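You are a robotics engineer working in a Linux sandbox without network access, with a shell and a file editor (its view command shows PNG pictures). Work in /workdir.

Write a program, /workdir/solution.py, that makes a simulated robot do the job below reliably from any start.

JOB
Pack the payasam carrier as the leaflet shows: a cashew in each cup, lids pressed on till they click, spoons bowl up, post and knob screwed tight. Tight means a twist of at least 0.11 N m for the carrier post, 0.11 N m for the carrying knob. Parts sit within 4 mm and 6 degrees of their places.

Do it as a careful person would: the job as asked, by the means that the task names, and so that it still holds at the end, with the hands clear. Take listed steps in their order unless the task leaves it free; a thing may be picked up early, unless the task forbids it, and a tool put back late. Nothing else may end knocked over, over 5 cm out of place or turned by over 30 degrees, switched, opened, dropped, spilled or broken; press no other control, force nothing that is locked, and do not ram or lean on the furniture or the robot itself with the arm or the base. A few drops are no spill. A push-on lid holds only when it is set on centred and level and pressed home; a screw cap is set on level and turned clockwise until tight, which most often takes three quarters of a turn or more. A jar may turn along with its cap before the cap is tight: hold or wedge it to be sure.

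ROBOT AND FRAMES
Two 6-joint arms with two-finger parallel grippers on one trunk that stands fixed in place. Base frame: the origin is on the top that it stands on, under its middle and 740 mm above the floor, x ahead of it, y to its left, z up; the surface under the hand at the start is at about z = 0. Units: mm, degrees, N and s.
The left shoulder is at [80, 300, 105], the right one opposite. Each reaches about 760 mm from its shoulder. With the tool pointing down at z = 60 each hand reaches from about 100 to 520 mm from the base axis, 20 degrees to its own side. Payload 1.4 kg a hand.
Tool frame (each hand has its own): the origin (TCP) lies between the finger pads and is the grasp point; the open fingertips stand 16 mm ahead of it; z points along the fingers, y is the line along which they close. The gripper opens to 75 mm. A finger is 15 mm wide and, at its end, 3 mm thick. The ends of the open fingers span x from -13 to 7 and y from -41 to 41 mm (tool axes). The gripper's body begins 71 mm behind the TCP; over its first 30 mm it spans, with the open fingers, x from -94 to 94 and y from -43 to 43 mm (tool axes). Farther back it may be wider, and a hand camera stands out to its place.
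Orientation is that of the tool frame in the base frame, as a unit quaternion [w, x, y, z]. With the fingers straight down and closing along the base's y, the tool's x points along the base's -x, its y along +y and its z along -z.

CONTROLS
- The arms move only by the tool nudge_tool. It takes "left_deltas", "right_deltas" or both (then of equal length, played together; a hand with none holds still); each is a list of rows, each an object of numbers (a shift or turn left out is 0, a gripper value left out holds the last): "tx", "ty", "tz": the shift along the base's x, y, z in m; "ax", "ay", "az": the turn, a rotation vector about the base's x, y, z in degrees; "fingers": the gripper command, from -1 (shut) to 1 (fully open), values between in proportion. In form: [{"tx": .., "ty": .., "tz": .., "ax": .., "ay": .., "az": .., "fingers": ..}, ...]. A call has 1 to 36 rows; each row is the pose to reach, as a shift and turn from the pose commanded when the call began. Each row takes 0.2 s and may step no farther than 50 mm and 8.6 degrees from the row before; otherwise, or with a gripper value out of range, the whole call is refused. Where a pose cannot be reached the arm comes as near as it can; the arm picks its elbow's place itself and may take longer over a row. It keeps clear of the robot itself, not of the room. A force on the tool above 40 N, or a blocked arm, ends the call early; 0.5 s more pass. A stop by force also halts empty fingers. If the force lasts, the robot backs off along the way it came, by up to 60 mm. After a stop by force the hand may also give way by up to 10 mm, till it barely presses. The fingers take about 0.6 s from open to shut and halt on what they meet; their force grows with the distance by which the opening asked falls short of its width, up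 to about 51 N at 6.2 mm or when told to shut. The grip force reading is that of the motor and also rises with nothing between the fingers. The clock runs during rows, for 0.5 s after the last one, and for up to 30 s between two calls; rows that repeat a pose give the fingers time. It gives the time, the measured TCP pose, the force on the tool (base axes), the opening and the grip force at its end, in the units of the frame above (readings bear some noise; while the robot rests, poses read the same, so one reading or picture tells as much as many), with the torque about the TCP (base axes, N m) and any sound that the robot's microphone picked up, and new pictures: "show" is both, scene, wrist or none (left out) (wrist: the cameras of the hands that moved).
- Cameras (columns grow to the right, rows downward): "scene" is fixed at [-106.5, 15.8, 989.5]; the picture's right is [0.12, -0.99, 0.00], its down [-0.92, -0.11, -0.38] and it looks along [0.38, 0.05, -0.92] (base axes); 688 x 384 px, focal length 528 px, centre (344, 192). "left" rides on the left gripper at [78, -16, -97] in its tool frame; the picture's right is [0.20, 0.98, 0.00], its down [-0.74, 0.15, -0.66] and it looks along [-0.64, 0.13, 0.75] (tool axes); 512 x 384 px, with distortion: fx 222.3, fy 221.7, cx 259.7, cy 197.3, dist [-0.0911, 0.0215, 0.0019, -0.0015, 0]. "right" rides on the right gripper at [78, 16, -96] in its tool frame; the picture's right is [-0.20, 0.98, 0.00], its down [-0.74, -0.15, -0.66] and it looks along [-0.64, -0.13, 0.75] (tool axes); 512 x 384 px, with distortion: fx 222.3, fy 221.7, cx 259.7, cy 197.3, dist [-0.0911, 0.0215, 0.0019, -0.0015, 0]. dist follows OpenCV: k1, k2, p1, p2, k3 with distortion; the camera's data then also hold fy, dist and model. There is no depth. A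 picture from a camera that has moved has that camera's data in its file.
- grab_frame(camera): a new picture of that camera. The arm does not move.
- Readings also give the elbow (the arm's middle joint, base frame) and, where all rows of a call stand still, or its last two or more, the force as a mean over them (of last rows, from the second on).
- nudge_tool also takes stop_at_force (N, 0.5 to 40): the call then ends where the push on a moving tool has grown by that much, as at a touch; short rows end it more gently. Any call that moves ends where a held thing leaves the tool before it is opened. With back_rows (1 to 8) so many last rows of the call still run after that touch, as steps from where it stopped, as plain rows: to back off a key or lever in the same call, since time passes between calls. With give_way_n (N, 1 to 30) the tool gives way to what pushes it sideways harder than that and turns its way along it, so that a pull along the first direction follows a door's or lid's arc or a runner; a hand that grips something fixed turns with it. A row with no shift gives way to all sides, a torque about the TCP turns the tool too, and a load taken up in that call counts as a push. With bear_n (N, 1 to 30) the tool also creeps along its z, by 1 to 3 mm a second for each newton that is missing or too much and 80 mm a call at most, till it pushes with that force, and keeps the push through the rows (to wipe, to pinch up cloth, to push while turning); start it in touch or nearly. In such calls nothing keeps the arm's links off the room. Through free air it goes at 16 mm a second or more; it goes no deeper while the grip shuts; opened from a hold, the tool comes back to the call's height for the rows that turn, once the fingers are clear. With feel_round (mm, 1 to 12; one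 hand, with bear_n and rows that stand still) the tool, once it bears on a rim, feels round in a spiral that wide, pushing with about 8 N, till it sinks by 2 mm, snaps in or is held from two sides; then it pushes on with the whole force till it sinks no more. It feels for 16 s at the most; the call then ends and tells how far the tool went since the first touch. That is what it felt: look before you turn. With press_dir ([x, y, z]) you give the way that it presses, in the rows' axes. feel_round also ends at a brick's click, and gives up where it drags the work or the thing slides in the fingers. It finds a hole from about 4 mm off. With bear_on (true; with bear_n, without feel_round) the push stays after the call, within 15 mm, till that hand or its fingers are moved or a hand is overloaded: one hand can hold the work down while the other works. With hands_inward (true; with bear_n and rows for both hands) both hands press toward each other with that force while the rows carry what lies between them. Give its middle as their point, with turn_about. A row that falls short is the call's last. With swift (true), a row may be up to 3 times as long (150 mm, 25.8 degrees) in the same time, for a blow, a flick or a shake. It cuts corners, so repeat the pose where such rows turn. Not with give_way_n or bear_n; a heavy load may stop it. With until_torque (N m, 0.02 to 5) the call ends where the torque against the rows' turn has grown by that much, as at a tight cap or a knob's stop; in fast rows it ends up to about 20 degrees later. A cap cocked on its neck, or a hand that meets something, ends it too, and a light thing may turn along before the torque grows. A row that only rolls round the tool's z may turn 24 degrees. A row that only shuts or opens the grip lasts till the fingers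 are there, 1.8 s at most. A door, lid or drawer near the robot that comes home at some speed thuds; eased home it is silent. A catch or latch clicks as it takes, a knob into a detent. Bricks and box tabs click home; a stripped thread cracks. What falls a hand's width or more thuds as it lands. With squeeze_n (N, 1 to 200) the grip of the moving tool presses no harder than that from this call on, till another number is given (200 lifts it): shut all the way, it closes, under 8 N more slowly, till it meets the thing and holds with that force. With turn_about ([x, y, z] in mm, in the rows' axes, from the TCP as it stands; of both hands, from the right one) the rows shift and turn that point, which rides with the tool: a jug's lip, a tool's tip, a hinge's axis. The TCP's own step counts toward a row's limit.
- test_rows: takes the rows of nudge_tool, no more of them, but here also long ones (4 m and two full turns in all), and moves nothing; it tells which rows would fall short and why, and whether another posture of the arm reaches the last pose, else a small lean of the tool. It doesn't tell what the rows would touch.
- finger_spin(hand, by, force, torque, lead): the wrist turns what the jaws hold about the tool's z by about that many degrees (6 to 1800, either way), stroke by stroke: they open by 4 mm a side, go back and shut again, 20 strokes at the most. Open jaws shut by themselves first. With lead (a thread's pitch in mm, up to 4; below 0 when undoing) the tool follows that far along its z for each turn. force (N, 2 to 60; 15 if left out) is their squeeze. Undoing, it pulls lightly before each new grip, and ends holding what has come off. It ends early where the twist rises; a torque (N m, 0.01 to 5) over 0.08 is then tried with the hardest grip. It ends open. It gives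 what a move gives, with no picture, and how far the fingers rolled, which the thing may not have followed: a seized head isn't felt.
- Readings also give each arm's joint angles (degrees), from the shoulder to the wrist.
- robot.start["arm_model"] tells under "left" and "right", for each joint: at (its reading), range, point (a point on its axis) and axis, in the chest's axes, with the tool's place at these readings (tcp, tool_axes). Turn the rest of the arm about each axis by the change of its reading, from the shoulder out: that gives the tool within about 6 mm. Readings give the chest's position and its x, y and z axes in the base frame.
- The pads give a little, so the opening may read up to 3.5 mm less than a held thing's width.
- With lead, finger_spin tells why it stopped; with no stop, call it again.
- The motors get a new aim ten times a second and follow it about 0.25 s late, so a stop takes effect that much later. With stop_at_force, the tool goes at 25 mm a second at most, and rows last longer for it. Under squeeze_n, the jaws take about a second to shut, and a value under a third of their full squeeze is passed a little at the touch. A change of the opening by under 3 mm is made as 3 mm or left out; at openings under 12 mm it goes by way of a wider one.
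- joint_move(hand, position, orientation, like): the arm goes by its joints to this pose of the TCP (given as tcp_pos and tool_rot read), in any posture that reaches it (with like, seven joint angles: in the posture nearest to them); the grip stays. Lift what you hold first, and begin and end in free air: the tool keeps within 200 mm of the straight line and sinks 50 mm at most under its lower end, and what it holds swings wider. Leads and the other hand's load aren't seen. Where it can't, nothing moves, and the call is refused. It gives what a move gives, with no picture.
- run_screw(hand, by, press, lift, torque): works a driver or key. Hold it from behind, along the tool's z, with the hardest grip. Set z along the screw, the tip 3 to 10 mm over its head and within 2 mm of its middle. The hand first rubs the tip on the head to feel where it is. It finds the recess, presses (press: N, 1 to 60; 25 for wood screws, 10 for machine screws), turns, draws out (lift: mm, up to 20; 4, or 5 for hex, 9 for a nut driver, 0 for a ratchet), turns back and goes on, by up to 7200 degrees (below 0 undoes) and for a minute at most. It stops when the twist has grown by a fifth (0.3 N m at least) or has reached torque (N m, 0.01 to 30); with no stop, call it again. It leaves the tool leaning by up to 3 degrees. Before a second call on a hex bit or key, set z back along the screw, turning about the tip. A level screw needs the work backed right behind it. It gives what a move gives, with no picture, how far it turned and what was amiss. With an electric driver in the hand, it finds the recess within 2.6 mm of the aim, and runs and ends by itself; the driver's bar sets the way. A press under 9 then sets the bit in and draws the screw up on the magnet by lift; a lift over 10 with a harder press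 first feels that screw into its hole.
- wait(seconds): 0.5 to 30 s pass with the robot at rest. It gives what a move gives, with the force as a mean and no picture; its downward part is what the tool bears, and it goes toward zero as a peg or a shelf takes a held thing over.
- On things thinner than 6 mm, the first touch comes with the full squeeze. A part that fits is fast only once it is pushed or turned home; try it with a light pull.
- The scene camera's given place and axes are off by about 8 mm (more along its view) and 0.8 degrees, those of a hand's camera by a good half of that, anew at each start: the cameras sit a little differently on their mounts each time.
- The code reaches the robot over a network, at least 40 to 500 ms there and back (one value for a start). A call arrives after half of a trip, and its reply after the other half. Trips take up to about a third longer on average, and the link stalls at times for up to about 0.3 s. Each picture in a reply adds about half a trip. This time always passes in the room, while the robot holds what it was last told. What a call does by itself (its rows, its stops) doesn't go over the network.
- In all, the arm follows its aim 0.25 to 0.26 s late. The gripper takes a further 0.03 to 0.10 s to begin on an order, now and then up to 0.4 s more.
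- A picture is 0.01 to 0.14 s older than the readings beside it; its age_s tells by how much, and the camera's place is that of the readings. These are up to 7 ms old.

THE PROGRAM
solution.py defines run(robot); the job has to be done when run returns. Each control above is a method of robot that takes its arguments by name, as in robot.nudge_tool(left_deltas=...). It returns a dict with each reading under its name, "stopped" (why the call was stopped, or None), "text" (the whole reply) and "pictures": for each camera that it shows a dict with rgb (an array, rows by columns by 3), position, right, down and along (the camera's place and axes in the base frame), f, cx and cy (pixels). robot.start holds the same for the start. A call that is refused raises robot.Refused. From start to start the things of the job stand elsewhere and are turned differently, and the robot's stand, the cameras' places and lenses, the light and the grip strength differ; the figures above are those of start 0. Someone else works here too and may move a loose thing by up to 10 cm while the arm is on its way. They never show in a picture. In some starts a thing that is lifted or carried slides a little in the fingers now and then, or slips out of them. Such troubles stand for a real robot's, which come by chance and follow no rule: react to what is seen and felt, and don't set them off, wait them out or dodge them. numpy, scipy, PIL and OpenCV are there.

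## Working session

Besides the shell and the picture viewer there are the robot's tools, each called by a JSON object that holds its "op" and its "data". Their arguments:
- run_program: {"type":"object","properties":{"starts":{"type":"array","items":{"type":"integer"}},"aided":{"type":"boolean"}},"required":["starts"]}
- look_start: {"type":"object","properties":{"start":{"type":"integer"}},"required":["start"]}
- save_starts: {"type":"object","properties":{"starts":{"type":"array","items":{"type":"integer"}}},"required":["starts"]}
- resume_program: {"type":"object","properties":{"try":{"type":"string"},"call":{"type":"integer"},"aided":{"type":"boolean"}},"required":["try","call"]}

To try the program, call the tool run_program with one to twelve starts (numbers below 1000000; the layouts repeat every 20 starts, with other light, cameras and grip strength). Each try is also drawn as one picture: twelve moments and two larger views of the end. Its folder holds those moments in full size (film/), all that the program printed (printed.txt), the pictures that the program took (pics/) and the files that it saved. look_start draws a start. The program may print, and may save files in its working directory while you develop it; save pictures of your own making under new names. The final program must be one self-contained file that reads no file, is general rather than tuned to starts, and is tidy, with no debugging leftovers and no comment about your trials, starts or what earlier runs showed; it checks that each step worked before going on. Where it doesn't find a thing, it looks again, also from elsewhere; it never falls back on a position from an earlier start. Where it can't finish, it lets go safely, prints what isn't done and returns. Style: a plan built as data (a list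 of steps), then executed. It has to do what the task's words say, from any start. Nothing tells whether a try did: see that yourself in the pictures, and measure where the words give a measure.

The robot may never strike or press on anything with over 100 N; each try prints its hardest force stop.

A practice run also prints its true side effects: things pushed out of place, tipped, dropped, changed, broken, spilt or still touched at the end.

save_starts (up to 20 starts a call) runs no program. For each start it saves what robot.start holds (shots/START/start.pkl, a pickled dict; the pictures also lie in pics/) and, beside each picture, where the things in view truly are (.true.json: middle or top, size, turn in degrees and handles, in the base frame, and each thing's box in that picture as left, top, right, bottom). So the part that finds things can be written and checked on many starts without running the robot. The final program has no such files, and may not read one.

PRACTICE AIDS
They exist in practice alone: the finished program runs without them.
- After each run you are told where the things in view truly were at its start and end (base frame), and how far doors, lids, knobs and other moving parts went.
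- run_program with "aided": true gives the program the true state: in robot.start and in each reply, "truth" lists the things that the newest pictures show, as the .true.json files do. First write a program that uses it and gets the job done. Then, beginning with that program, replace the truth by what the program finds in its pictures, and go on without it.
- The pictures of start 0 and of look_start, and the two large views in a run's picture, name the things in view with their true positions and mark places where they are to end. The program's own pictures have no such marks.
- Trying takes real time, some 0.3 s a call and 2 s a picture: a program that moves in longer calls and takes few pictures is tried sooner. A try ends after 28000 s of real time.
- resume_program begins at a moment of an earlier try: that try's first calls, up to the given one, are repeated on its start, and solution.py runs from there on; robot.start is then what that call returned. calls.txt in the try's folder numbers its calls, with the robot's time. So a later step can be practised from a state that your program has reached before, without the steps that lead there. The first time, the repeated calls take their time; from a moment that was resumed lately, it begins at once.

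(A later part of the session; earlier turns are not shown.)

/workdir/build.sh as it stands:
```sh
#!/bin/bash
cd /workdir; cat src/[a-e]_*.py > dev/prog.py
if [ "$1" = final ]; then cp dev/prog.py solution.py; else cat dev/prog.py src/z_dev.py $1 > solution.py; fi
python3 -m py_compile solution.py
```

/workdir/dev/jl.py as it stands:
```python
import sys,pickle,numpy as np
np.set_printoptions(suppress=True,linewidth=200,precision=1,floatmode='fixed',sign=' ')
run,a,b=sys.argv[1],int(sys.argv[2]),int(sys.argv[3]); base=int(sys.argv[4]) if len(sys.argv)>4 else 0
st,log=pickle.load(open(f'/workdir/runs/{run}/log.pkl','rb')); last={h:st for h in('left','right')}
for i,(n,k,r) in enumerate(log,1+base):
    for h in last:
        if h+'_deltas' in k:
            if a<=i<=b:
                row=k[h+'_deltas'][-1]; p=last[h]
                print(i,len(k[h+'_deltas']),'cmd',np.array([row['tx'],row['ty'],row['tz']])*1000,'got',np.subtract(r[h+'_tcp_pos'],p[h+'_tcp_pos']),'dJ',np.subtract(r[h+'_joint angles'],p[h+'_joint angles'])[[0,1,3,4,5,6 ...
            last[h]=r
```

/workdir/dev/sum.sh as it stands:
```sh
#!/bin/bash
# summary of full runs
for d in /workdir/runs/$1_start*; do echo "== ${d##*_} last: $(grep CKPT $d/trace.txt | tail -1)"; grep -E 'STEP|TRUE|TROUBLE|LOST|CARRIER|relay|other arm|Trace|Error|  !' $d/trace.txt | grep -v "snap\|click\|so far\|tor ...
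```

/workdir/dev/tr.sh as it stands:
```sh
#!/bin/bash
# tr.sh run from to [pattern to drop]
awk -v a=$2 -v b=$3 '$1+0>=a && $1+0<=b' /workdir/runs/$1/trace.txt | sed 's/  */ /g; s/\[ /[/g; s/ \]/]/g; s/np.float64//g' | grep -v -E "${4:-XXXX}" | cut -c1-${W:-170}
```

{"op": "resume_program", "data": {"try": "027_start9", "call": 663, "aided": true}}

```text
start 9: the program ran to its end; ended at 1659 s after 196 calls; force stops 0; side effects: none; picture: runs/034_start9/film.png
truly, at the start (base frame, mm): carrier base middle [315.0, -180.0, 22.0], turned -90.0 degrees; payasam cup middle [269.0, -28.0, 32.0], turned -107.0 degrees; payasam spoon middle [416.0, -342.0, 56.0], turned -91.0 degrees; payasam cup middle [265.0, 80.0, 32.0], turned 90.0 degrees; fried cashew middle [351.0, 169.0, 9.0], turned -157.0 degrees; payasam spoon middle [416.0, -392.0, 56.0], turned -91.0 degrees; payasam cup middle [375.0, -10.0, 32.0], turned 90.0 degrees; fried cashew middle [192.0, 46.0, 5.0], turned 89.0 degrees; payasam spoon middle [415.0, -442.0, 56.0], turned -91.0 degrees; payasam cup middle [403.0, 64.0, 32.0], turned -152.0 degrees; fried cashew middle [420.0, 205.0, 9.0], turned -97.0 degrees; payasam spoon middle [415.0, -492.0, 56.0], turned -91.0 degrees; keeper plate middle [266.0, -533.0, 10.0], turned 89.0 degrees; thick washer middle [351.0, -499.0, 8.0], turned 89.0 degrees; cup lid middle [256.0, -345.0, 10.0], turned 89.0 degrees; cup lid middle [255.0, -430.0, 10.0], turned 89.0 degrees
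truly, at the end (base frame, mm): carrier base middle [314.0, -181.0, 22.0], turned -90.0 degrees; payasam cup middle [273.0, -139.0, 35.0], turned -107.0 degrees; payasam spoon middle [417.0, -342.0, 56.0], turned -91.0 degrees; payasam cup middle [354.0, -141.0, 35.0], turned 60.0 degrees; payasam spoon middle [417.0, -392.0, 56.0], turned -90.0 degrees; payasam cup middle [355.0, -221.0, 35.0], turned 59.0 degrees; payasam spoon middle [415.0, -442.0, 56.0], turned -91.0 degrees; payasam cup middle [273.0, -220.0, 35.0], turned 167.0 degrees; payasam spoon middle [415.0, -492.0, 56.0], turned -91.0 degrees; keeper plate middle [314.0, -181.0, 74.0], turned 157.0 degrees; thick washer middle [315.0, -181.0, 84.0], turned 156.0 degrees; cup lid middle [273.0, -220.0, 60.0], turned 158.0 degrees; cup lid middle [354.0, -141.0, 60.0], turned 149.0 degrees; cup lid middle [273.0, -139.0, 60.0], turned -141.0 degrees; cup lid middle [355.0, -221.0, 60.0], turned 117.0 degrees; carrier post middle [314.0, -181.0, 53.0], turned 170.0 degrees
('027_start9', 663, 16) 0.45604779323152556
done 16
real 617 cpu 15
```

```bash
cd /workdir; W=200 dev/tr.sh 034_start9 0 3000 'so far|settle|torque grew' | head -60
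```

```text
663 STEP 14 washer on the post
663 ROUTE washer [343. -498. 4.] [309. -178. 79.] 1.9 right 10.0 -70 280.0 [-0. 0. 0.] direct
666 look r [1. 0.6 0.8] stand:0.19/1.0 washer:0.47/1.0
668 look r [0.6 0.1 0.2] stand:0.21/1.0 washer:0.44/1.0
671 look r [0.1 0.2 0.] stand:0.24/1.0
675 look r [0. 0.7 -0.] stand:0.16/1.0 washer:0.47/0.5>[-0.2 0. -0.3 0. 2. -0.] ERR[-3. -0. -2.] 0/2
675 width 19.9
677 look r [-1. -0.3 -0.] carrier:0.35/0.3 washer:0.42/0.5 ERR[1. 0. -1.] 3/1
678 helper [100] 131
679 look r [0.9 -0. 0.7] carrier:0.24/0.3 washer:0.44/0.5 ERR[0. 0. -1.] 3/1
680 look l [0.2 -0.3 0.3] carrier:0.42/0.5 plate:0.28/0.9 washer:0.24/0.4 ERR[0. 0. -1.] 3/1
683 look r [0.1 -0.2 -0.2] carrier:0.35/0.3 washer:0.37/0.5 ERR[1. 1. -2.] 3/0
684 look l [-0.1 0.2 -0.2] carrier:0.45/0.5 washer:0.21/0.3 ERR[1. 1. -2.] 3/0
685 first [0.1 -0.4 13.2] 0.2 [-1.7 0.1 1.]
686 look r [0.1 -0.1 0.] carrier:0.36/0.3 washer:0.41/0.5 ERR[1. 1. -2.] 3/1
687 look l [-0. 0.1 -0.1] carrier:0.44/0.5 washer:0.22/0.3 ERR[1. 1. -1.] 3/1
687 seen [-0. -0.5 13.3] 1.0
689 look r [0. 0.1 -0.1] carrier:0.42/0.3 washer:0.42/0.2>[-0.2 -0. 0.1 0.5 1.6 -0.4] ERR[1. 0. -2.] 0/2
690 look l [0. 0. -0.] carrier:0.45/0.5 washer:0.25/0.3 ERR[1. 0. -2.] 0/2
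690 second [0.3 -1.2 0.1] 1.7 [3.4 2.7 3.3]
694 look r [-0. -0. -0.] carrier:0.38/0.3 washer:0.34/0.8>[-0.3 -1. -0.5 -0.2 -0.5 -0.]
694 placed [-0.2 -1.8 -0.4] 0.5 0.34
694 TRUE washer [0. 0.] 84.0 tilt 0 yaw -17
694 CKPT after 14 True
694 STEP 15 knob screwed on the post
694 ROUTE knob [349. -556. 4.] [309. -178. 94.] 0.0 right 10.0 -40 300.0 [-0. 0. 0.] direct
697 look r [0.6 0.1 -0.3] knob:0.40/1.0 stand:0.20/1.0 stand:0.26/1.0
700 look r [0.6 0. 0.2] knob:0.42/1.0 stand:0.26/1.0 stand:0.23/1.0
705 look r [0.4 0.4 0.1] stand:0.24/1.0 stand:0.20/0.9
710 look r [-0.3 -0.2 -0.2] knob:0.46/0.7>[0.5 -0.9 -0.1 1.5 0.5 -0.8] stand:0.29/1.0 stand:0.20/1.0 
710 width 35.0
712 look r [-0.5 -0.3 0.2] carrier:0.37/0.3 knob:0.41/0.7 
713 helper [100] 122
714 look r [0.4 0. 0.3] carrier:0.39/0.3 knob:0.42/0.7>[0.3 0.1 -0.3 -0.1 1.3 0.1] washer:0.29/0.8 
715 look l [0. -0.2 0.3] carrier:0.44/0.5 knob:0.29/0.7>[-0.6 -0.1 1. 0. -0.1 0.] 
718 look r [0.4 -0.3 0.2] carrier:0.37/0.3 knob:0.43/0.7 
719 look l [0.1 0. -0.1] carrier:0.44/0.5 knob:0.23/0.7 washer:0.18/0.8 
720 first [0.5 -1. 1.2] 0.5 [3.7 1. 4.6]
721 look r [0.1 -0.5 0.] carrier:0.37/0.3 knob:0.45/0.7 washer:0.13/0.6 
722 look l [0.1 0. -0.] carrier:0.43/0.5 knob:0.34/0.7 washer:0.17/0.8 
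722 seen [-0.2 -0.5 1.1] 0.6
726 look r [0.1 -0.1 0.3] carrier:0.39/0.3 knob:0.45/1.0>[-0.1 0.2 0.6 1. -0.2 0.] washer:0.23/0.6
726 placed [-0.2 -0.1 1.2] 1.0 0.45
726 SWING right 5.0 126 -44
729 look r [-0.2 1. 0.4] carrier:0.35/0.3 washer:0.18/0.5
732 look r [0.5 -0.6 -0.1] carrier:0.36/0.3
737 look r [0.1 -0.1 0.1] carrier:0.41/0.3 washer:0.24/0.5
737 stroke 170 False [-0.1 -0.68 -0.34] 0.8 [0.02 -0.01 0.02] [308.4 -177.8 0.2] -0.4
739 look r [0.1 0.7 0.1] carrier:0.38/0.3 washer:0.23/0.6
746 look r [0. -0. 0.3] carrier:0.45/0.3 washer:0.19/0.5
746 stroke 169 False [-0.08 -0.57 -0.91] 0.7 [-0.01 0.02 -0.02] [308.5 -177.9 0.2] -0.5
748 look r [0.1 0.8 0.2] carrier:0.41/0.3 washer:0.21/0.5
755 look r [0. 0. 0.2] carrier:0.44/0.3
755 stroke 171 False [-0.05 -0.53 -1.46] 0.7 [0.01 0.03 0.01] [308.7 -178.2 0.2] -0.5
757 look r [0.2 0.7 0.] carrier:0.39/0.3 washer:0.19/0.5
764 look r [0.3 -0.2 0.2] carrier:0.43/0.3
764 stroke 170 False [-0.08 -0.5 -1.96] 0.7 [0.02 0.03 -0.01] [308.7 -178.4 0.2] -0.5
766 look r [-0.3 0.2 0.1] carrier:0.41/0.3 washer:0.23/0.5
773 look r [0.2 -0.1 0.1] carrier:0.42/0.3
773 stroke 170 False [-0.06 -0.49 -2.57] 0.6 [0.01 0.03 0.04] [308.8 -178.2 0.2] -0.5
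```

```bash
cd /workdir && ./build.sh && cp dev/prog.py dev/prog035.py && rm -rf src_bak4 && cp -r src src_bak4 && df -h /workdir | tail -1 && du -sh runs
```

```text
/dev/vda        252G  4.1G   78G   6% /
2.5G	runs
```

{"op": "run_program", "data": {"starts": [20,21,23,24,25,39], "aided": true}}

```text
start 20: the program ran to its end; ended at 1458 s after 889 calls; force stops 0; side effects: none; picture: runs/035_start20/film.png
truly, at the start (base frame, mm): carrier base middle [315.0, 70.0, 22.0], turned -90.0 degrees; payasam cup middle [228.0, 220.0, 32.0], turned -132.0 degrees; payasam spoon middle [414.0, -90.0, 56.0], turned -90.0 degrees; payasam cup middle [231.0, 319.0, 32.0], turned 126.0 degrees; fried cashew middle [300.0, 354.0, 9.0], turned -56.0 degrees; payasam spoon middle [414.0, -140.0, 56.0], turned -90.0 degrees; payasam cup middle [406.0, 261.0, 32.0], turned -168.0 degrees; fried cashew middle [306.0, 434.0, 9.0], turned 56.0 degrees; payasam spoon middle [414.0, -190.0, 56.0], turned -90.0 degrees; payasam cup middle [364.0, 337.0, 32.0], turned 93.0 degrees; fried cashew middle [313.0, 249.0, 9.0], turned 26.0 degrees; payasam spoon middle [414.0, -240.0, 56.0], turned -90.0 degrees; keeper plate middle [265.0, -283.0, 10.0], turned 90.0 degrees; thick washer middle [368.0, -262.0, 8.0], turned -164.0 degrees; cup lid middle [253.0, -95.0, 10.0], turned 90.0 degrees; cup lid middle [337.0, -95.0, 10.0], turned 90.0 degrees
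truly, at the end (base frame, mm): payasam spoon middle [414.0, -140.0, 56.0], turned -90.0 degrees; payasam spoon middle [414.0, -190.0, 56.0], turned -90.0 degrees; payasam spoon middle [416.0, -240.0, 55.0], turned -90.0 degrees; keeper plate middle [315.0, 70.0, 74.0], turned 139.0 degrees; thick washer middle [378.0, -274.0, 8.0], turned -133.0 degrees; cup lid middle [355.0, 110.0, 60.0], turned 121.0 degrees; cup lid middle [356.0, 29.0, 60.0], turned 109.0 degrees; cup lid middle [274.0, 112.0, 60.0], turned 149.0 degrees; carrying knob middle [355.0, -307.0, 25.0], turned 103.0 degrees; teal tray middle [314.0, 340.0, 6.0], turned -87.0 degrees; teal tray middle [325.0, -195.0, 20.0], turned -90.0 degrees; yellow tray middle [140.0, -665.0, 18.0], turned -90.0 degrees
lid pressed on cup 4: the lid has shifted in the fingers
washer on the post: something is in the right hand's way
washer on the post: the fingers closed to 0.0 mm on the washer
washer on the post: there is no room for the fingers at the washer
washer on the post: the washer is not where it was
washer on the post: the washer is not where it was
washer on the post: the washer is not where it was
washer on the post: the washer is not where it was
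washer on the post: the washer is not where it was
washer on the post: the washer is not where it was
washer on the post: the washer is not where it was
Not done: washer on the post; knob screwed on the post; spoon in tube 1; spoon in tube 2; spoon in tube 3; spoon in tube 4
real 1341 cpu 120

start 21: the program ran to its end; ended at 2428 s after 1327 calls; force stops 0; side effects: none; picture: runs/035_start21/film.png
truly, at the start (base frame, mm): carrier base middle [315.0, -27.0, 22.0], turned -93.0 degrees; payasam cup middle [265.0, 140.0, 32.0], turned 90.0 degrees; fried cashew middle [247.0, 325.0, 9.0], turned 90.0 degrees; payasam spoon middle [414.0, -190.0, 56.0], turned -90.0 degrees; payasam cup middle [322.0, 252.0, 32.0], turned 160.0 degrees; payasam spoon middle [414.0, -240.0, 56.0], turned -90.0 degrees; payasam cup middle [375.0, 140.0, 32.0], turned 90.0 degrees; fried cashew middle [363.0, 347.0, 9.0], turned 63.0 degrees; payasam spoon middle [414.0, -290.0, 56.0], turned -90.0 degrees; payasam cup middle [419.0, 249.0, 32.0], turned 117.0 degrees; fried cashew middle [189.0, 173.0, 5.0], turned 168.0 degrees; payasam spoon middle [414.0, -340.0, 56.0], turned -90.0 degrees; keeper plate middle [265.0, -383.0, 10.0], turned 90.0 degrees; thick washer middle [373.0, -344.0, 8.0], turned -177.0 degrees; cup lid middle [253.0, -195.0, 10.0], turned 90.0 degrees; cup lid middle [253.0, -280.0, 10.0], turned 90.0 degrees
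truly, at the end (base frame, mm): carrier base middle [315.0, -27.0, 22.0], turned -93.0 degrees; payasam cup middle [356.0, 12.0, 35.0], turned 77.0 degrees; payasam spoon middle [314.0, -105.0, 59.0], turned -94.0 degrees; payasam spoon middle [239.0, -24.0, 59.0], turned -94.0 degrees; payasam cup middle [278.0, 14.0, 35.0], turned 66.0 degrees; payasam spoon middle [396.0, -31.0, 59.0], turned -93.0 degrees; payasam cup middle [272.0, -65.0, 35.0], turned 44.0 degrees; payasam spoon middle [322.0, 50.0, 59.0], turned -94.0 degrees; keeper plate middle [315.0, -28.0, 74.0], turned -152.0 degrees; thick washer middle [315.0, -27.0, 84.0], turned -102.0 degrees; cup lid middle [354.0, -70.0, 60.0], turned 56.0 degrees; cup lid middle [356.0, 12.0, 60.0], turned 127.0 degrees; cup lid middle [272.0, -65.0, 60.0], turned -53.0 degrees; cup lid middle [278.0, 14.0, 60.0], turned 164.0 degrees; carrying knob middle [315.0, -27.0, 108.0], turned 132.0 degrees; teal tray middle [325.0, -295.0, 20.0], turned -90.0 degrees
keeper plate on the post: something is in the right hand's way
washer on the post: the washer has shifted in the fingers
washer on the post: the washer has shifted in the fingers
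spoon in tube 3: the spoon is not where it was
spoon in tube 3: the spoon does not sit right
The carrier is packed.
real 2563 cpu 143

start 23: the program ran to its end; ended at 1310 s after 986 calls; force stops 0; side effects: pc washer is still touched; picture: runs/035_start23/film.png
truly, at the start (base frame, mm): carrier base middle [265.0, 20.0, 22.0], turned -90.0 degrees; payasam cup middle [238.0, 165.0, 32.0], turned 67.0 degrees; fried cashew middle [197.0, 375.0, 9.0], turned 90.0 degrees; payasam spoon middle [364.0, -140.0, 56.0], turned -90.0 degrees; payasam cup middle [235.0, 263.0, 32.0], turned -178.0 degrees; fried cashew middle [327.0, 333.0, 9.0], turned -21.0 degrees; payasam spoon middle [364.0, -190.0, 56.0], turned -90.0 degrees; payasam cup middle [325.0, 190.0, 32.0], turned 90.0 degrees; fried cashew middle [273.0, 401.0, 9.0], turned 135.0 degrees; payasam spoon middle [364.0, -240.0, 56.0], turned -90.0 degrees; payasam cup middle [325.0, 280.0, 32.0], turned 90.0 degrees; fried cashew middle [224.0, 325.0, 9.0], turned -7.0 degrees; payasam spoon middle [364.0, -290.0, 56.0], turned -90.0 degrees; keeper plate middle [215.0, -333.0, 10.0], turned 90.0 degrees; thick washer middle [300.0, -298.0, 8.0], turned 90.0 degrees; cup lid middle [203.0, -145.0, 10.0], turned 90.0 degrees
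truly, at the end (base frame, mm): carrier base middle [264.0, 21.0, 22.0], turned -90.0 degrees; payasam spoon middle [364.0, -140.0, 56.0], turned -90.0 degrees; payasam cup middle [224.0, -19.0, 35.0], turned 91.0 degrees; payasam spoon middle [364.0, -190.0, 56.0], turned -90.0 degrees; payasam spoon middle [364.0, -240.0, 56.0], turned -90.0 degrees; payasam cup middle [224.0, 62.0, 35.0], turned 30.0 degrees; payasam spoon middle [366.0, -290.0, 55.0], turned -90.0 degrees; keeper plate middle [265.0, 20.0, 74.0], turned -165.0 degrees; thick washer middle [220.0, 387.0, 119.0], turned 139.0 degrees; cup lid middle [224.0, -19.0, 60.0], turned 53.0 degrees; cup lid middle [224.0, 62.0, 60.0], turned 170.0 degrees; cup lid middle [304.0, 62.0, 60.0], turned 132.0 degrees; carrying knob middle [308.0, -357.0, 25.0], turned 90.0 degrees; teal tray middle [275.0, 285.0, 6.0], turned -90.0 degrees; teal tray middle [275.0, -245.0, 20.0], turned -90.0 degrees; yellow tray middle [90.0, -715.0, 18.0], turned -90.0 degrees
washer on the post: the washer has shifted in the fingers
washer on the post: the washer has shifted in the fingers
washer on the post: something is in the right hand's way
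washer on the post: the washer has shifted in the fingers
washer on the post: something is in the left hand's way
washer on the post: something is in the left hand's way
washer on the post: something is in the left hand's way
washer on the post: something is in the left hand's way
washer on the post: something is in the left hand's way
washer on the post: something is in the left hand's way
something is in the left hand's way
something is in the left hand's way
Not done: washer on the post; knob screwed on the post; spoon in tube 1; spoon in tube 2; spoon in tube 3; spoon in tube 4
real 1440 cpu 110

start 24: the program ran to its end; ended at 1771 s after 1089 calls; force stops 0; side effects: none; picture: runs/035_start24/film.png
truly, at the start (base frame, mm): carrier base middle [315.0, 20.0, 22.0], turned -90.0 degrees; payasam cup middle [268.0, 217.0, 32.0], turned -90.0 degrees; payasam spoon middle [414.0, -140.0, 56.0], turned -91.0 degrees; payasam cup middle [252.0, 289.0, 32.0], turned 87.0 degrees; fried cashew middle [310.0, 340.0, 9.0], turned -37.0 degrees; payasam spoon middle [412.0, -190.0, 56.0], turned -91.0 degrees; payasam cup middle [367.0, 179.0, 32.0], turned -140.0 degrees; fried cashew middle [327.0, 404.0, 9.0], turned -138.0 degrees; payasam spoon middle [411.0, -240.0, 56.0], turned -91.0 degrees; payasam cup middle [384.0, 323.0, 32.0], turned -12.0 degrees; fried cashew middle [382.0, 403.0, 9.0], turned 103.0 degrees; payasam spoon middle [410.0, -290.0, 56.0], turned -91.0 degrees; keeper plate middle [260.0, -330.0, 10.0], turned 89.0 degrees; thick washer middle [346.0, -297.0, 8.0], turned 89.0 degrees; cup lid middle [251.0, -227.0, 10.0], turned 89.0 degrees; cup lid middle [337.0, -144.0, 10.0], turned 89.0 degrees
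truly, at the end (base frame, mm): carrier base middle [315.0, 19.0, 22.0], turned -90.0 degrees; payasam spoon middle [318.0, -59.0, 59.0], turned -94.0 degrees; payasam cup middle [275.0, -22.0, 35.0], turned -7.0 degrees; payasam spoon middle [239.0, 20.0, 59.0], turned -94.0 degrees; payasam cup middle [355.0, 60.0, 35.0], turned -130.0 degrees; payasam spoon middle [319.0, 97.0, 59.0], turned -92.0 degrees; payasam cup middle [276.0, 59.0, 35.0], turned -66.0 degrees; payasam spoon middle [395.0, 19.0, 59.0], turned -90.0 degrees; keeper plate middle [315.0, 19.0, 74.0], turned 148.0 degrees; thick washer middle [315.0, 20.0, 84.0], turned 108.0 degrees; cup lid middle [356.0, -21.0, 60.0], turned 78.0 degrees; cup lid middle [355.0, 60.0, 60.0], turned 119.0 degrees; cup lid middle [275.0, -22.0, 60.0], turned 78.0 degrees; cup lid middle [276.0, 59.0, 60.0], turned 159.0 degrees; carrying knob middle [315.0, 19.0, 108.0], turned 120.0 degrees; teal tray middle [312.0, 291.0, 6.0], turned -93.0 degrees
lid pressed on cup 4: something is in the right hand's way
The carrier is packed.
real 1909 cpu 115

start 25: the program ran to its end; ended at 2138 s after 1538 calls; force stops 0; side effects: none; picture: runs/035_start25/film.png
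truly, at the start (base frame, mm): carrier base middle [315.0, 120.0, 22.0], turned -90.0 degrees; payasam cup middle [247.0, 289.0, 32.0], turned 83.0 degrees; payasam spoon middle [414.0, -40.0, 56.0], turned -90.0 degrees; fried cashew middle [407.0, 472.0, 9.0], turned 20.0 degrees; payasam spoon middle [414.0, -90.0, 56.0], turned -90.0 degrees; payasam cup middle [362.0, 292.0, 32.0], turned 65.0 degrees; fried cashew middle [206.0, 353.0, 9.0], turned 21.0 degrees; payasam spoon middle [414.0, -140.0, 56.0], turned -90.0 degrees; payasam cup middle [324.0, 394.0, 32.0], turned 112.0 degrees; fried cashew middle [396.0, 368.0, 9.0], turned 86.0 degrees; payasam spoon middle [414.0, -190.0, 56.0], turned -90.0 degrees; keeper plate middle [265.0, -233.0, 10.0], turned 90.0 degrees; thick washer middle [350.0, -198.0, 8.0], turned 90.0 degrees; cup lid middle [241.0, -33.0, 10.0], turned 124.0 degrees; cup lid middle [238.0, -131.0, 10.0], turned -61.0 degrees; cup lid middle [337.0, -45.0, 10.0], turned 90.0 degrees
truly, at the end (base frame, mm): carrier base middle [315.0, 120.0, 22.0], turned -90.0 degrees; payasam cup middle [274.0, 81.0, 35.0], turned 12.0 degrees; payasam spoon middle [420.0, 27.0, 95.0], turned -79.0 degrees; payasam cup middle [355.0, 161.0, 35.0], turned -29.0 degrees; payasam spoon middle [436.0, -22.0, 87.0], turned -78.0 degrees; payasam cup middle [274.0, 161.0, 35.0], turned 35.0 degrees; fried cashew middle [273.0, 80.0, 52.0], turned -39.0 degrees; payasam spoon middle [440.0, -71.0, 79.0], turned -60.0 degrees; payasam cup middle [354.0, 87.0, 40.0], turned 54.0 degrees; payasam spoon middle [447.0, -118.0, 71.0], turned -79.0 degrees; keeper plate middle [321.0, -177.0, 19.0], turned 102.0 degrees; thick washer middle [394.0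, -128.0, 23.0], turned 100.0 degrees; cup lid middle [259.0, 8.0, 51.0], turned 140.0 degrees; cup lid middle [353.0, 95.0, 64.0], turned 21.0 degrees; cup lid middle [274.0, 161.0, 60.0], turned 100.0 degrees; cup lid middle [355.0, 161.0, 60.0], turned 170.0 degrees
lid pressed on cup 3: something is in the right hand's way
lid pressed on cup 4: the lid slipped out of the fingers
lid pressed on cup 4: the lid is not where it was
lid pressed on cup 4: the lid is not where it was
lid pressed on cup 4: no lid was found
lid pressed on cup 4: the lid is not where it was
lid pressed on cup 4: the lid is not where it was
lid pressed on cup 4: no lid was found
lid pressed on cup 4: the lid is not where it was
lid pressed on cup 4: the lid is not where it was
lid pressed on cup 4: the lid is not where it was
Not done: lid pressed on cup 4; keeper plate on the post; washer on the post; knob screwed on the post; spoon in tube 1; spoon in tube 2; spoon in tube 3; spoon in tube 4
real 1827 cpu 180

start 39: the program ran to its end; ended at 824 s after 625 calls; force stops 0; side effects: pc lid1 is still touched; picture: runs/035_start39/film.png
truly, at the start (base frame, mm): carrier base middle [315.0, -80.0, 22.0], turned -90.0 degrees; payasam cup middle [289.0, 102.0, 32.0], turned 161.0 degrees; payasam spoon middle [414.0, -240.0, 56.0], turned -90.0 degrees; payasam cup middle [300.0, 183.0, 32.0], turned -163.0 degrees; fried cashew middle [432.0, 125.0, 9.0], turned -28.0 degrees; payasam spoon middle [414.0, -290.0, 56.0], turned -90.0 degrees; payasam cup middle [375.0, 90.0, 32.0], turned 90.0 degrees; fried cashew middle [326.0, 287.0, 9.0], turned -109.0 degrees; payasam spoon middle [414.0, -340.0, 56.0], turned -90.0 degrees; payasam cup middle [405.0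, 200.0, 32.0], turned 59.0 degrees; payasam spoon middle [414.0, -390.0, 56.0], turned -90.0 degrees; keeper plate middle [265.0, -433.0, 10.0], turned 90.0 degrees; thick washer middle [190.0, -307.0, 4.0], turned 95.0 degrees; cup lid middle [253.0, -245.0, 10.0], turned 90.0 degrees; cup lid middle [253.0, -330.0, 10.0], turned 90.0 degrees; cup lid middle [337.0, -245.0, 10.0], turned 90.0 degrees
truly, at the end (base frame, mm): carrier base middle [315.0, -80.0, 22.0], turned -90.0 degrees; payasam cup middle [355.0, -38.0, 35.0], turned 140.0 degrees; payasam spoon middle [414.0, -240.0, 56.0], turned -90.0 degrees; payasam cup middle [274.0, -119.0, 35.0], turned 150.0 degrees; fried cashew middle [276.0, -119.0, 52.0], turned -77.0 degrees; payasam spoon middle [414.0, -290.0, 56.0], turned -90.0 degrees; payasam cup middle [355.0, -120.0, 35.0], turned 71.0 degrees; payasam spoon middle [414.0, -340.0, 56.0], turned -90.0 degrees; payasam cup middle [275.0, -40.0, 35.0], turned 19.0 degrees; payasam spoon middle [414.0, -390.0, 56.0], turned -90.0 degrees; keeper plate middle [265.0, -433.0, 10.0], turned 90.0 degrees; thick washer middle [190.0, -307.0, 4.0], turned 95.0 degrees; cup lid middle [253.0, -245.0, 10.0], turned 90.0 degrees; cup lid middle [214.0, -400.0, 175.0], turned 80.0 degrees; cup lid middle [337.0, -245.0, 10.0], turned 90.0 degrees; cup lid middle [337.0, -330.0, 10.0], turned 90.0 degrees
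lid pressed on cup 1: the lid has shifted in the fingers
lid pressed on cup 1: something is in the right hand's way
lid pressed on cup 1: something is in the right hand's way
lid pressed on cup 1: something is in the right hand's way
lid pressed on cup 1: something is in the right hand's way
lid pressed on cup 1: something is in the right hand's way
lid pressed on cup 1: something is in the right hand's way
lid pressed on cup 1: something is in the right hand's way
lid pressed on cup 1: something is in the right hand's way
lid pressed on cup 1: something is in the right hand's way
something is in the right hand's way
something is in the right hand's way
Not done: lid pressed on cup 1; lid pressed on cup 2; lid pressed on cup 3; lid pressed on cup 4; keeper plate on the post; washer on the post; knob screwed on the post; spoon in tube 1; spoon in tube 2; spoon in tube 3; spoon in tube 4
real 780 cpu 83
```

```bash
cd /workdir; dev/sum.sh 035 | cut -c1-1500
```

```text
== start20 last: 882 CKPT after 14 False
 |0 |1 |2 |3 |4 |5 |6 |7 |8 |9 |10 |11 |12 <656 TROUBLE the lid has shifted in the fingers> |13 {742 left hand out of reach, approached as far as the} |14 <784 TROUBLE something is in the right hand's way> <805 TROUBLE the fingers closed to 0.0 mm on the washer> <811 TROUBLE there is no room for the fingers at the washer> <816 TROUBLE the washer is not where it was> <819 LOST washer [377. -273. 4.
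]> <827 TROUBLE the washer is not where it was> <830 LOST washer [376. -274. 4.]> <838 TROUBLE the washer is not where it was> <841 LOST washer [376. -274. 4.]> <849 TROUBLE the washer is not where it was> <852 LOST washer [376. -274. 4.]> <860 TROUBLE the washer is not where it was> <863 LOST washer [376. -274. 4.]> <871 TROUBLE the washer is not where it was> <874 LOST washer [376. -274. 4.]> <8
82 TROUBLE the washer is not where it was>
== start21 last: 1319 CKPT after 19 True
 |0 |1 |2 |3 |4 |5 |6 |7 |8 |9 T230.9/t0/y3 |10 |11 T79.1/t0/y40 |12 T81.4/t0/y-31 |13 <712 TROUBLE something is in the right hand's way> |14 <780 TROUBLE the washer has shifted in the fingers> <848 TROUBLE the washer has shifted in the fingers> |15 |16 T3.1/t2/y0 |17 T3.0/t3/y-1 |18 <1167 TROUBLE the spoon is not where it was> <1169 LOST spoon [410. -236. 5.]> <1230 TROUBLE the spoon does not sit
 right> {1250 right hand out of reach, approached as far as th} T3.1/t1/y-1 |19 T3.1/t0/y-1
== start23 last: 960 CKPT after 14 False
 |0 {84 left hand out of reach, approached as far as the} |1 {240 left hand out of reach, approached as far as the} |2 |3 |4 {342 right hand out of reach, approached as far as th} |5 |6 |7 |8 |9 T229.2/t0/y0 |10 {569 heard: pop ['heard']} T161.2/t0/y0 |11 {591 left hand out of reach, approached as far as the} |12 GUARD |13 {694 left hand out of reach, approached as far as the} |14 {751 left hand o
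ut of reach, approached as far as the} <771 TROUBLE the washer has shifted in the fingers> <823 TROUBLE the washer has shifted in the fingers> <844 TROUBLE something is in the right hand's way> <892 TROUBLE the washer has shifted in the fingers> <900 TROUBLE something is in the left hand's way> <912 TROUBLE something is in the left hand's way> <924 TROUBLE something is in the left hand's way> <936
 TROUBLE something is in the left hand's way> <948 TROUBLE something is in the left hand's way> <960 TROUBLE something is in the left hand's way>
== start24 last: 1082 CKPT after 19 True
 |0 |1 |2 |3 |4 |5 |6 |7 |8 |9 {457 left hand out of reach, approached as far as the} |10 |11 |12 <600 TROUBLE something is in the right hand's way> {623 right hand out of reach, approached as far as th} |13 |14 |15 |16 T3.0/t1/y0 |17 T4.0/t4/y-2 |18 {1014 left hand out of reach, approached as far as the} T2.2/t0/y-4 |19 T3.0/t3/y-4
== start25 last: 1530 CKPT after 12 False
 |0 {88 left hand out of reach, approached as far as the} |1 <222 LOST cup [372. 283. 4.]> |2 |3 |4 GUARD GUARD |5 |6 |7 |8 |9 T224.4/t0/y34 |10 |11 <602 TROUBLE something is in the right hand's way> |12 <667 TROUBLE the lid slipped out of the fingers> <671 LOST lid [270. 82. 0.]> <680 TROUBLE the lid is not where it was> <684 LOST lid [279. -13. 4.]> <794 TROUBLE the lid is not where it was> <798
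 LOST plate [263. -232. 4.]> <804 LOST lid [270. -7. 4.]> <810 LOST knob [356. -256. 4.]> <816 LOST washer [348. -197. 4.]> <957 TROUBLE no lid was found> <996 TROUBLE the lid is not where it was> <1000 LOST lid [267. -1. 4.]> <1042 TROUBLE the lid is not where it was> <1046 LOST lid [267. 2. 4.]> <1189 TROUBLE no lid was found> <1191 LOST washer [403. -125. 4.]> <1336 TROUBLE the lid is not where
 it was> <1340 LOST lid [276. -7. 4.]> <1484 TROUBLE the lid is not where it was> <1488 LOST lid [273. -10. 4.]> <1530 TROUBLE the lid is not where it was>
== start39 last: 608 CKPT after 9 False
 |0 |1 |2 {282 right hand out of reach, approached as far as th} |3 |4 |5 |6 |7 |8 |9 <534 TROUBLE the lid has shifted in the fingers> {540 right hand out of reach, approached as far as th} {542 right hand out of reach, approached as far as th} <544 TROUBLE something is in the right hand's way> {548 right hand out of reach, approached as far as th} {550 right hand out of reach, approached as far a
s th} <552 TROUBLE something is in the right hand's way> {556 right hand out of reach, approached as far as th} {558 right hand out of reach, approached as far as th} <560 TROUBLE something is in the right hand's way> {564 right hand out of reach, approached as far as th} {566 right hand out of reach, approached as far as th} <568 TROUBLE something is in the right hand's way> {572 right hand out o
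f reach, approached as far as th} {574 right hand out of reach, approached as far as th} <576 TROUBLE something is in the right hand's way> {580 right hand out of reach, approached as far as th} {582 right hand out of reach, approached as far as th} <584 TROUBLE something is in the right hand's way> {588 right hand out of reach, approached as far as th} {590 right hand out of reach, approached as 
far as th} <592 TROUBLE something is in the right hand's way> {596 right hand out of reach, approached as far as th} {598 right hand out of reach, approached as far as th} <600 TROUBLE something is in the right hand's way> {604 right hand out of reach, approached as far as th} {606 right hand out of reach, approached as far as th} <608 TROUBLE something is in the right hand's way> {612 right hand 
out of reach, approached as far as th} {614 right hand out of reach, approached as far as th} {620 right hand out of reach, approached as far as th} {622 right hand out of reach, approached as far as th}
```

```bash
cd /workdir && grep -n "CKPT" runs/035_start39/trace.txt | tail -2; W=230 dev/tr.sh 035_start39 460 560 'so far' | head -70
```

```text
327:486 CKPT after 8 True
406:608 CKPT after 9 False
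461 look l [-0.2 0.3 -0.8] carrier:0.44/0.5 cashew:0.31/1.0>[0.8 -0.4 -2.8 -0.9 6.2 0.2] cashew:0.14/1.0
461 placed [1.3 0.4 -3.8] 6.2 0.31
461 TRUE cashew [2.1 0.9] 52.0 tilt 0 yaw -4
461 CKPT after 7 True
461 STEP 8 cashew in cup 4
461 ROUTE cashew [431. 125. 4.] [274. -118. 52.] 12.7 left 25.0 -6 350.0 [-6. 0. 0.] direct
463 look l [0.3 -0.6 1.] carrier:0.60/0.0 cashew:0.39/1.0>[-1.5 1.9 -0. -0. -0. 9.9]
466 settle 2 [1.4 -1.5 1.] -> [0.9 1.2 -1.2] [0.3 -0.1 0.2]
467 look l [0.2 -0.1 0.4] cashew:0.46/1.0>[0.4 0.1 -0. 0. 0. -1.2]
469 settle 2 [0.7 1. -0.8] -> [0.4 -0.3 -1.1] [0.1 -0.2 0.]
474 look l [-0. -0. -0.] cashew:0.42/0.4>[0.9 -0.7 0.8 6.8 4. 2.5] ERR[-1. 1. -2.] 0/6
474 width 13.3
476 look l [-1.3 0.1 -0.6] carrier:0.39/0.4 spoon:0.16/0.6 cashew:0.29/1.0>[-2.1 0.5 1.7 2.1 2.3 1.9] cashew:0.39/0.4>[-0.6 -0.2 -0.4 0.6 -1. -0.6] cashew:0.12/0.8 ERR[2. 1. -1.] 1/6
477 look l [-0. -0.1 -0.] carrier:0.39/0.4 spoon:0.22/0.6 cashew:0.22/1.0 cashew:0.39/0.4>[-0.2 -0.2 -0.1 1. -0.5 0.2] cashew:0.12/0.8 ERR[2. 1. -1.] 1/7
479 settle 1 [-0.1 0.1 4.4] -> [-1.5 -0. -0.8] [0.2 0.2 -0.1]
480 look l [0.8 0.6 1.] carrier:0.36/0.4 cashew:0.19/1.0 cashew:0.31/0.4 cashew:0.16/0.7 ERR[1. 1. -0.] 1/8
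480 settle 0 [-0.7 0.5 1.2] -> [-0.7 0.5 1.2] [0.2 0. -0.]
481 first [0.1 0.3 1.3] 7.7 [-0.1 -0.8 1.2]
482 look l [0.2 0.3 -0.1] carrier:0.37/0.4 cashew:0.44/0.4 cashew:0.13/0.7 ERR[1. 1. -0.] 1/8
482 seen [0. 0.6 1.1] 8.0
486 look l [-0.2 0.5 -1.2] carrier:0.38/0.4 cashew:0.23/1.0 cashew:0.27/0.9>[-0.7 2.4 -1.3 -3.1 -1. 5.3] cashew:0.10/0.8
486 placed [-0.5 2.7 -0.9] 3.2 0.27
486 TRUE cashew [1.1 1.2] 52.0 tilt 0 yaw 13
486 CKPT after 8 True
486 STEP 9 lid pressed on cup 1
486 ROUTE lid [253. -330. 4.] [355. -37. 54.] 0.0 right 10.0 -10 60.0 [0. -0. 0.] direct
489 look r [1.8 0.3 1.3] carrier:0.49/0.1 lid:0.69/1.0>[0.6 1.8 -0.1 0.1 0.1 -0.4]
490 settle 0 [-0.9 0. 1.4] -> [-0.9 0. 1.4] [0.1 -0.8 -0.5]
491 look r [0.8 -0.5 0.4] carrier:0.66/0.1 lid:0.68/1.0
495 settle 3 [-1.3 0.8 0.7] -> [0.5 -0.7 -0.6] [-0.2 -0.4 -0.2]
496 look r [0.4 -0.2 0.6] carrier:0.71/0.0
497 settle 1 [0.9 -0.9 -0.] -> [-0.3 -0.7 -0.1] [-0. -0.3 0.]
501 look r [1.3 0.3 0.7] carrier:0.67/0.1 lid:0.66/0.7 
501 width 57.3
503 look r [-0.2 -0.2 0.1] carrier:0.41/0.3 lid:0.71/0.7 
504 helper [150] 129
505 look r [0.3 -0.5 -0.1] carrier:0.35/0.3 lid:0.68/0.7 
506 look l [-0.4 -1. 0.5] carrier:0.48/0.6 lid:0.40/0.7>[0.7 0.1 -1.2 -0.1 -0.3 0.1] ERR[0. 0. -1.] 1/1
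509 settle 2 [1.3 2.4 6.] -> [-0.6 0.9 -0.6] [-0. -0.1 -0.1]
510 look r [0.1 -0.5 -0.4] carrier:0.42/0.3 lid:0.70/0.7 ERR[0. 0. -2.] 1/0
511 look l [-0. 0.2 -0.2] carrier:0.49/0.5 lid:0.41/0.6 ERR[1. 0. -2.] 1/1
511 settle 0 [-0.3 0.5 -0.4] -> [-0.3 0.5 -0.4] [-0.5 0.2 -0.2]
512 first [0.1 3.6 6.5] 0.6 [3.2 4.2 4.]
513 stirred [0.3 4.2 6.1] 0.6 [4.4 2.6 2.3]
514 look r [0.4 -0.5 0.2] carrier:0.44/0.3 lid:0.67/0.6>[0.5 -0.1 -0.2 0.3 5. -0.9] ERR[-0. -0. -2.] 4/4
515 look l [0. 0.1 -0.1] carrier:0.49/0.5 lid:0.39/0.6 ERR[-1. -0. -2.] 4/4
515 seen [0.4 2.9 7.] 4.3
517 settle 1 [-0.5 3.1 3.] -> [0.5 1.2 1.2] [0.3 0.2 -0.2]
518 look r [-0.4 0.4 0.1] carrier:0.41/0.3 lid:0.57/0.7 ERR[0. -1. -2.] 1/1
519 look l [-0. 0.1 -0.1] carrier:0.52/0.5 lid:0.38/0.7 ERR[0. 0. -2.] 1/1
520 settle 1 [0.3 1.7 2.] -> [-0.4 0.2 0.8] [0.3 -0.1 0.3]
521 first [0.6 2.7 5.4] 0.9 [1.5 2.2 4.]
522 stirred [-0.5 2.7 3.1] 0.6 [5.7 4.7 4.1]
523 look r [0.8 -1. 0.1] carrier:0.39/0.2 lid:0.64/0.6>[0.5 0.2 0.8 -0.2 7.9 1.2] ERR[0. 1. -3.] 7/7
524 look l [0.1 0. 0.] carrier:0.50/0.5 lid:0.46/0.7>[0.9 0.1 -1.2 0. -0.1 -0.2] ERR[-1. 0. -2.] 7/7
524 seen [-0.3 0.9 3.2] 7.4
527 settle 2 [-1.2 3. 2.6] -> [-1.9 0. -0.] [-0. 0.2 0.2]
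528 look r [0.1 0.2 0.2] carrier:0.46/0.2 lid:0.57/0.6>[-0.2 -0.2 -0.4 0.5 -0. -1.2] ERR[-1. -0. -2.] 2/1
529 look l [0. 0. -0.] carrier:0.49/0.5 lid:0.42/0.7 ERR[-0. -0. -2.] 2/1
530 settle 1 [-1.3 0.3 1.5] -> [-0.6 0.2 -0.4] [0.2 0.1 -0.2]
531 first [1.4 3.7 7.] 0.8 [0.4 1.1 6.]
532 stirred [1.5 4.2 6.1] 1.2 [-0.2 -0.8 0.3]
533 look r [0.4 -0.3 0.2] carrier:0.43/0.2 lid:0.64/0.4>[1. 0.1 0.7 -0. 7.4 1.3] cashew:0.23/0.6 ERR[0. -0. -3.] 4/6
534 look l [0. 0. -0.] carrier:0.48/0.5 lid:0.32/0.7 ERR[-0. -1. -3.] 4/6
534 seen [1.4 3.2 5.8] 6.3
534 TROUBLE the lid has shifted in the fingers
540 ! right hand out of reach, approached as far as the arm can: row 16 (row 16: the arm would meet the robot's body; short by 9.0 mm and 0.0 degrees) []
541 look r [2.1 0.4 1.5] carrier:0.50/0.2 lid:0.50/0.7 knob:0.20/0.6 ERR[-0. 1. -1.] 1/1
542 ! right hand out of reach, approached as far as the arm can: row 1 (row 1: the arm would meet the robot's body; short by 3.0 mm and 0.0 degrees) []
544 TROUBLE something is in the right hand's way
```

```bash
cd /workdir && python3 dev/jl.py 035_start39 506 532 | cut -c1-200; W=230 dev/tr.sh 035_start20 640 657 'so far'; W=230 dev/tr.sh 035_start20 772 817 'so far'
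```

```text
507 2 cmd [  2.2  10.2 -10.0] got [ 5.1 13.0 -5.3] dJ [ 0.4  1.0 -0.3 -2.5 -1.0  0.3] F [-0.3 -1.5 -0.3]
508 1 cmd [-0.4 -2.7 -0.1] got [ 0.2  0.0 -4.8] dJ [ 0.0 -0.1  1.2 -1.2  0.1  0.2] F [ 4.3  2.4  3.2]
509 1 cmd [-3.0 -3.9 -1.4] got [-2.3 -2.1 -2.0] dJ [ 0.2 -0.1  0.6  0.1  0.6  0.2] F [ 5.4  4.2  1.7]
512 4 cmd [ 3.5  2.1 -9.9] got [ 2.4  1.6 -4.0] dJ [-0.2 -0.4  1.4 -2.1 -0.6 -0.2] F [ 3.2  4.2  4.0]
513 19 cmd [-0.2  0.2  0.3] got [ 0.0  0.9 -0.4] dJ [ 0.1  0.1  0.0 -0.1  0.1  0.1] F [ 4.4  2.6  2.3]
516 2 cmd [ 0.2 -0.6 13.8] got [-2.0 -1.3  6.8] dJ [-0.2 -4.7  5.5 -4.9 -0.6 -0.1] F [ 7.2  6.4  2.2]
517 1 cmd [ 1.1 -3.8 -2.8] got [ 1.1 -2.1 -1.8] dJ [-0.2 -0.4  1.0 -0.8  0.1 -0.2] F [ 4.2  4.6  1.6]
520 1 cmd [-0.4 -1.7 -1.9] got [-0.8 -1.8 -1.3] dJ [-0.1 -1.2  2.1 -1.8  0.1 -0.3] F [ 4.6  5.0  1.7]
521 4 cmd [ -1.4   0.9 -18.9] got [ 1.3  2.4 -6.6] dJ [ 0.1  0.2  1.3 -2.1  0.1  0.6] F [ 1.5  2.2  4.0]
522 18 cmd [-1.7  2.8  6.3] got [-1.5  1.3 -2.2] dJ [ 0.2  0.4 -0.1  0.2  0.1  0.3] F [ 5.7  4.7  4.1]
525 2 cmd [-0.1  1.8 14.5] got [-1.0  1.3 10.3] dJ [ 0.7 -6.8  8.0 -8.4  0.8  0.1] F [ 2.0  1.0  0.4]
526 1 cmd [ 1.9 -3.7 -2.4] got [ 1.0 -2.3 -1.7] dJ [-0.3 -0.3  0.9 -0.8  0.0 -0.6] F [ 6.0  5.8  2.4]
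527 1 cmd [-1.1 -4.1 -0.8] got [-0.5 -2.0 -1.0] dJ [-0.2 -0.2  0.3  0.0  0.0 -0.2] F [ 2.8  3.6  0.9]
530 1 cmd [ 1.0  3.4 -9.2] got [ 0.7 -0.1 -2.2] dJ [-0.6  0.1  0.4 -0.5 -1.2  0.5] F [-2.4 -1.9  1.0]
531 4 cmd [  1.5  -1.5 -10.6] got [ 2.0  1.7 -3.9] dJ [-0.1  0.2  0.7 -1.5 -0.3  0.0] F [ 0.4  1.1  6.0]
532 19 cmd [-3.9  3.2  6.1] got [-0.8  1.5 -0.4] dJ [ 0.3 -0.4  0.8 -1.0  0.2  0.0] F [-0.2 -0.8  0.3]
640 first [-0.7 0.2 4.2] 0.5 [1.3 1.2 2.7]
641 look r [-0.2 0. 0.1] carrier:0.46/0.4 lid:0.49/0.7>[1.2 0. -0.8 -0. 12.4 -0.9] ERR[-1. -0. -2.] 10/12
642 look l [0. -0. 0.] carrier:0.42/0.5 lid:0.54/0.5 ERR[-1. -0. -2.] 10/12
642 seen [0.8 0.1 4.4] 12.0
644 settle 1 [0.2 2.1 5.4] -> [-0.4 -1.1 -0.2] [-0. 0.1 -0.1]
645 look r [0.4 -0.2 0.2] carrier:0.49/0.5 lid:0.44/0.7>[-0.3 -0.1 -0.1 0.2 -1.3 -0.8] ERR[0. -1. -2.] 2/1
646 look l [-0. -0. 0.] carrier:0.41/0.5 lid:0.50/0.7 ERR[0. -1. -1.] 2/2
652 settle 6 [0.3 -1. 1.3] -> [0.5 -0.4 0.1] [-0.1 -0.1 0.2]
653 first [-2.9 -0.3 7.] 0.9 [0.9 -0.5 3.1]
654 stirred [-4. -1. 5.5] 1.2 [2.4 2.7 2.1]
655 look r [0.2 -0.4 -0.7] carrier:0.50/0.5 lid:0.44/0.6>[1.1 -0.1 -2.4 -0.1 12.3 -1.2] ERR[-1. -1. -0.] 12/11
656 look l [0.1 -0. 0.2] carrier:0.42/0.5 lid:0.48/0.6>[-0.5 -0. 1.2 0. 0. 0.] ERR[-0. -0. -1.] 12/11
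656 seen [-2.5 -0.4 5.1] 11.3
656 TROUBLE the lid has shifted in the fingers
772 look r [1.4 0.6 0.6] carrier:0.23/0.5 washer:0.36/1.0
781 settle 8 [0.7 -0.4 5.] -> [1.6 -0.1 0.9] [0.1 -0.2 -0.1]
782 look r [2.3 0.4 1.2] carrier:0.32/0.5
784 TROUBLE something is in the right hand's way
789 ROUTE washer [366. -261. 4.] [313. 70. 79.] 7.5 left 45.0 -50 260.0 [-0. 0. 0.] direct
792 look l [0.5 -0.9 0.2] washer:0.38/1.0
798 settle 5 [-1.5 -1. 2.8] -> [-0.8 -0.1 -0.8] [-0. -0. -0.3]
799 look l [1. -0.6 1.7] washer:0.47/1.0
802 settle 2 [0.4 -1.1 10.] -> [-0.4 0.5 0.6] [-0.1 -0. 0.]
803 look l [0.2 -0.3 0.6]
803 settle 0 [-0.3 0.1 1.1] -> [-0.3 0.1 1.1] [-0.2 -0.1 -0.]
805 TROUBLE the fingers closed to 0.0 mm on the washer
808 ROUTE washer [366. -261. 4.] [313. 70. 79.] 8.0 right 30.0 -10 350.0 [-0. 0. 0.] direct
811 look r [2.1 0.2 1.1] washer:0.34/1.0>[10.5 -12.4 0. -0. 0. -0.1]
811 TROUBLE there is no room for the fingers at the washer
814 ROUTE washer [377. -273. 4.] [313. 70. 79.] 11.4 right 25.0 50 350.0 [-0. 0. 0.] direct
816 look r [0.7 1.7 0.9] carrier:0.14/0.5 knob:0.11/1.0 washer:0.19/0.3
816 TROUBLE the washer is not where it was
```

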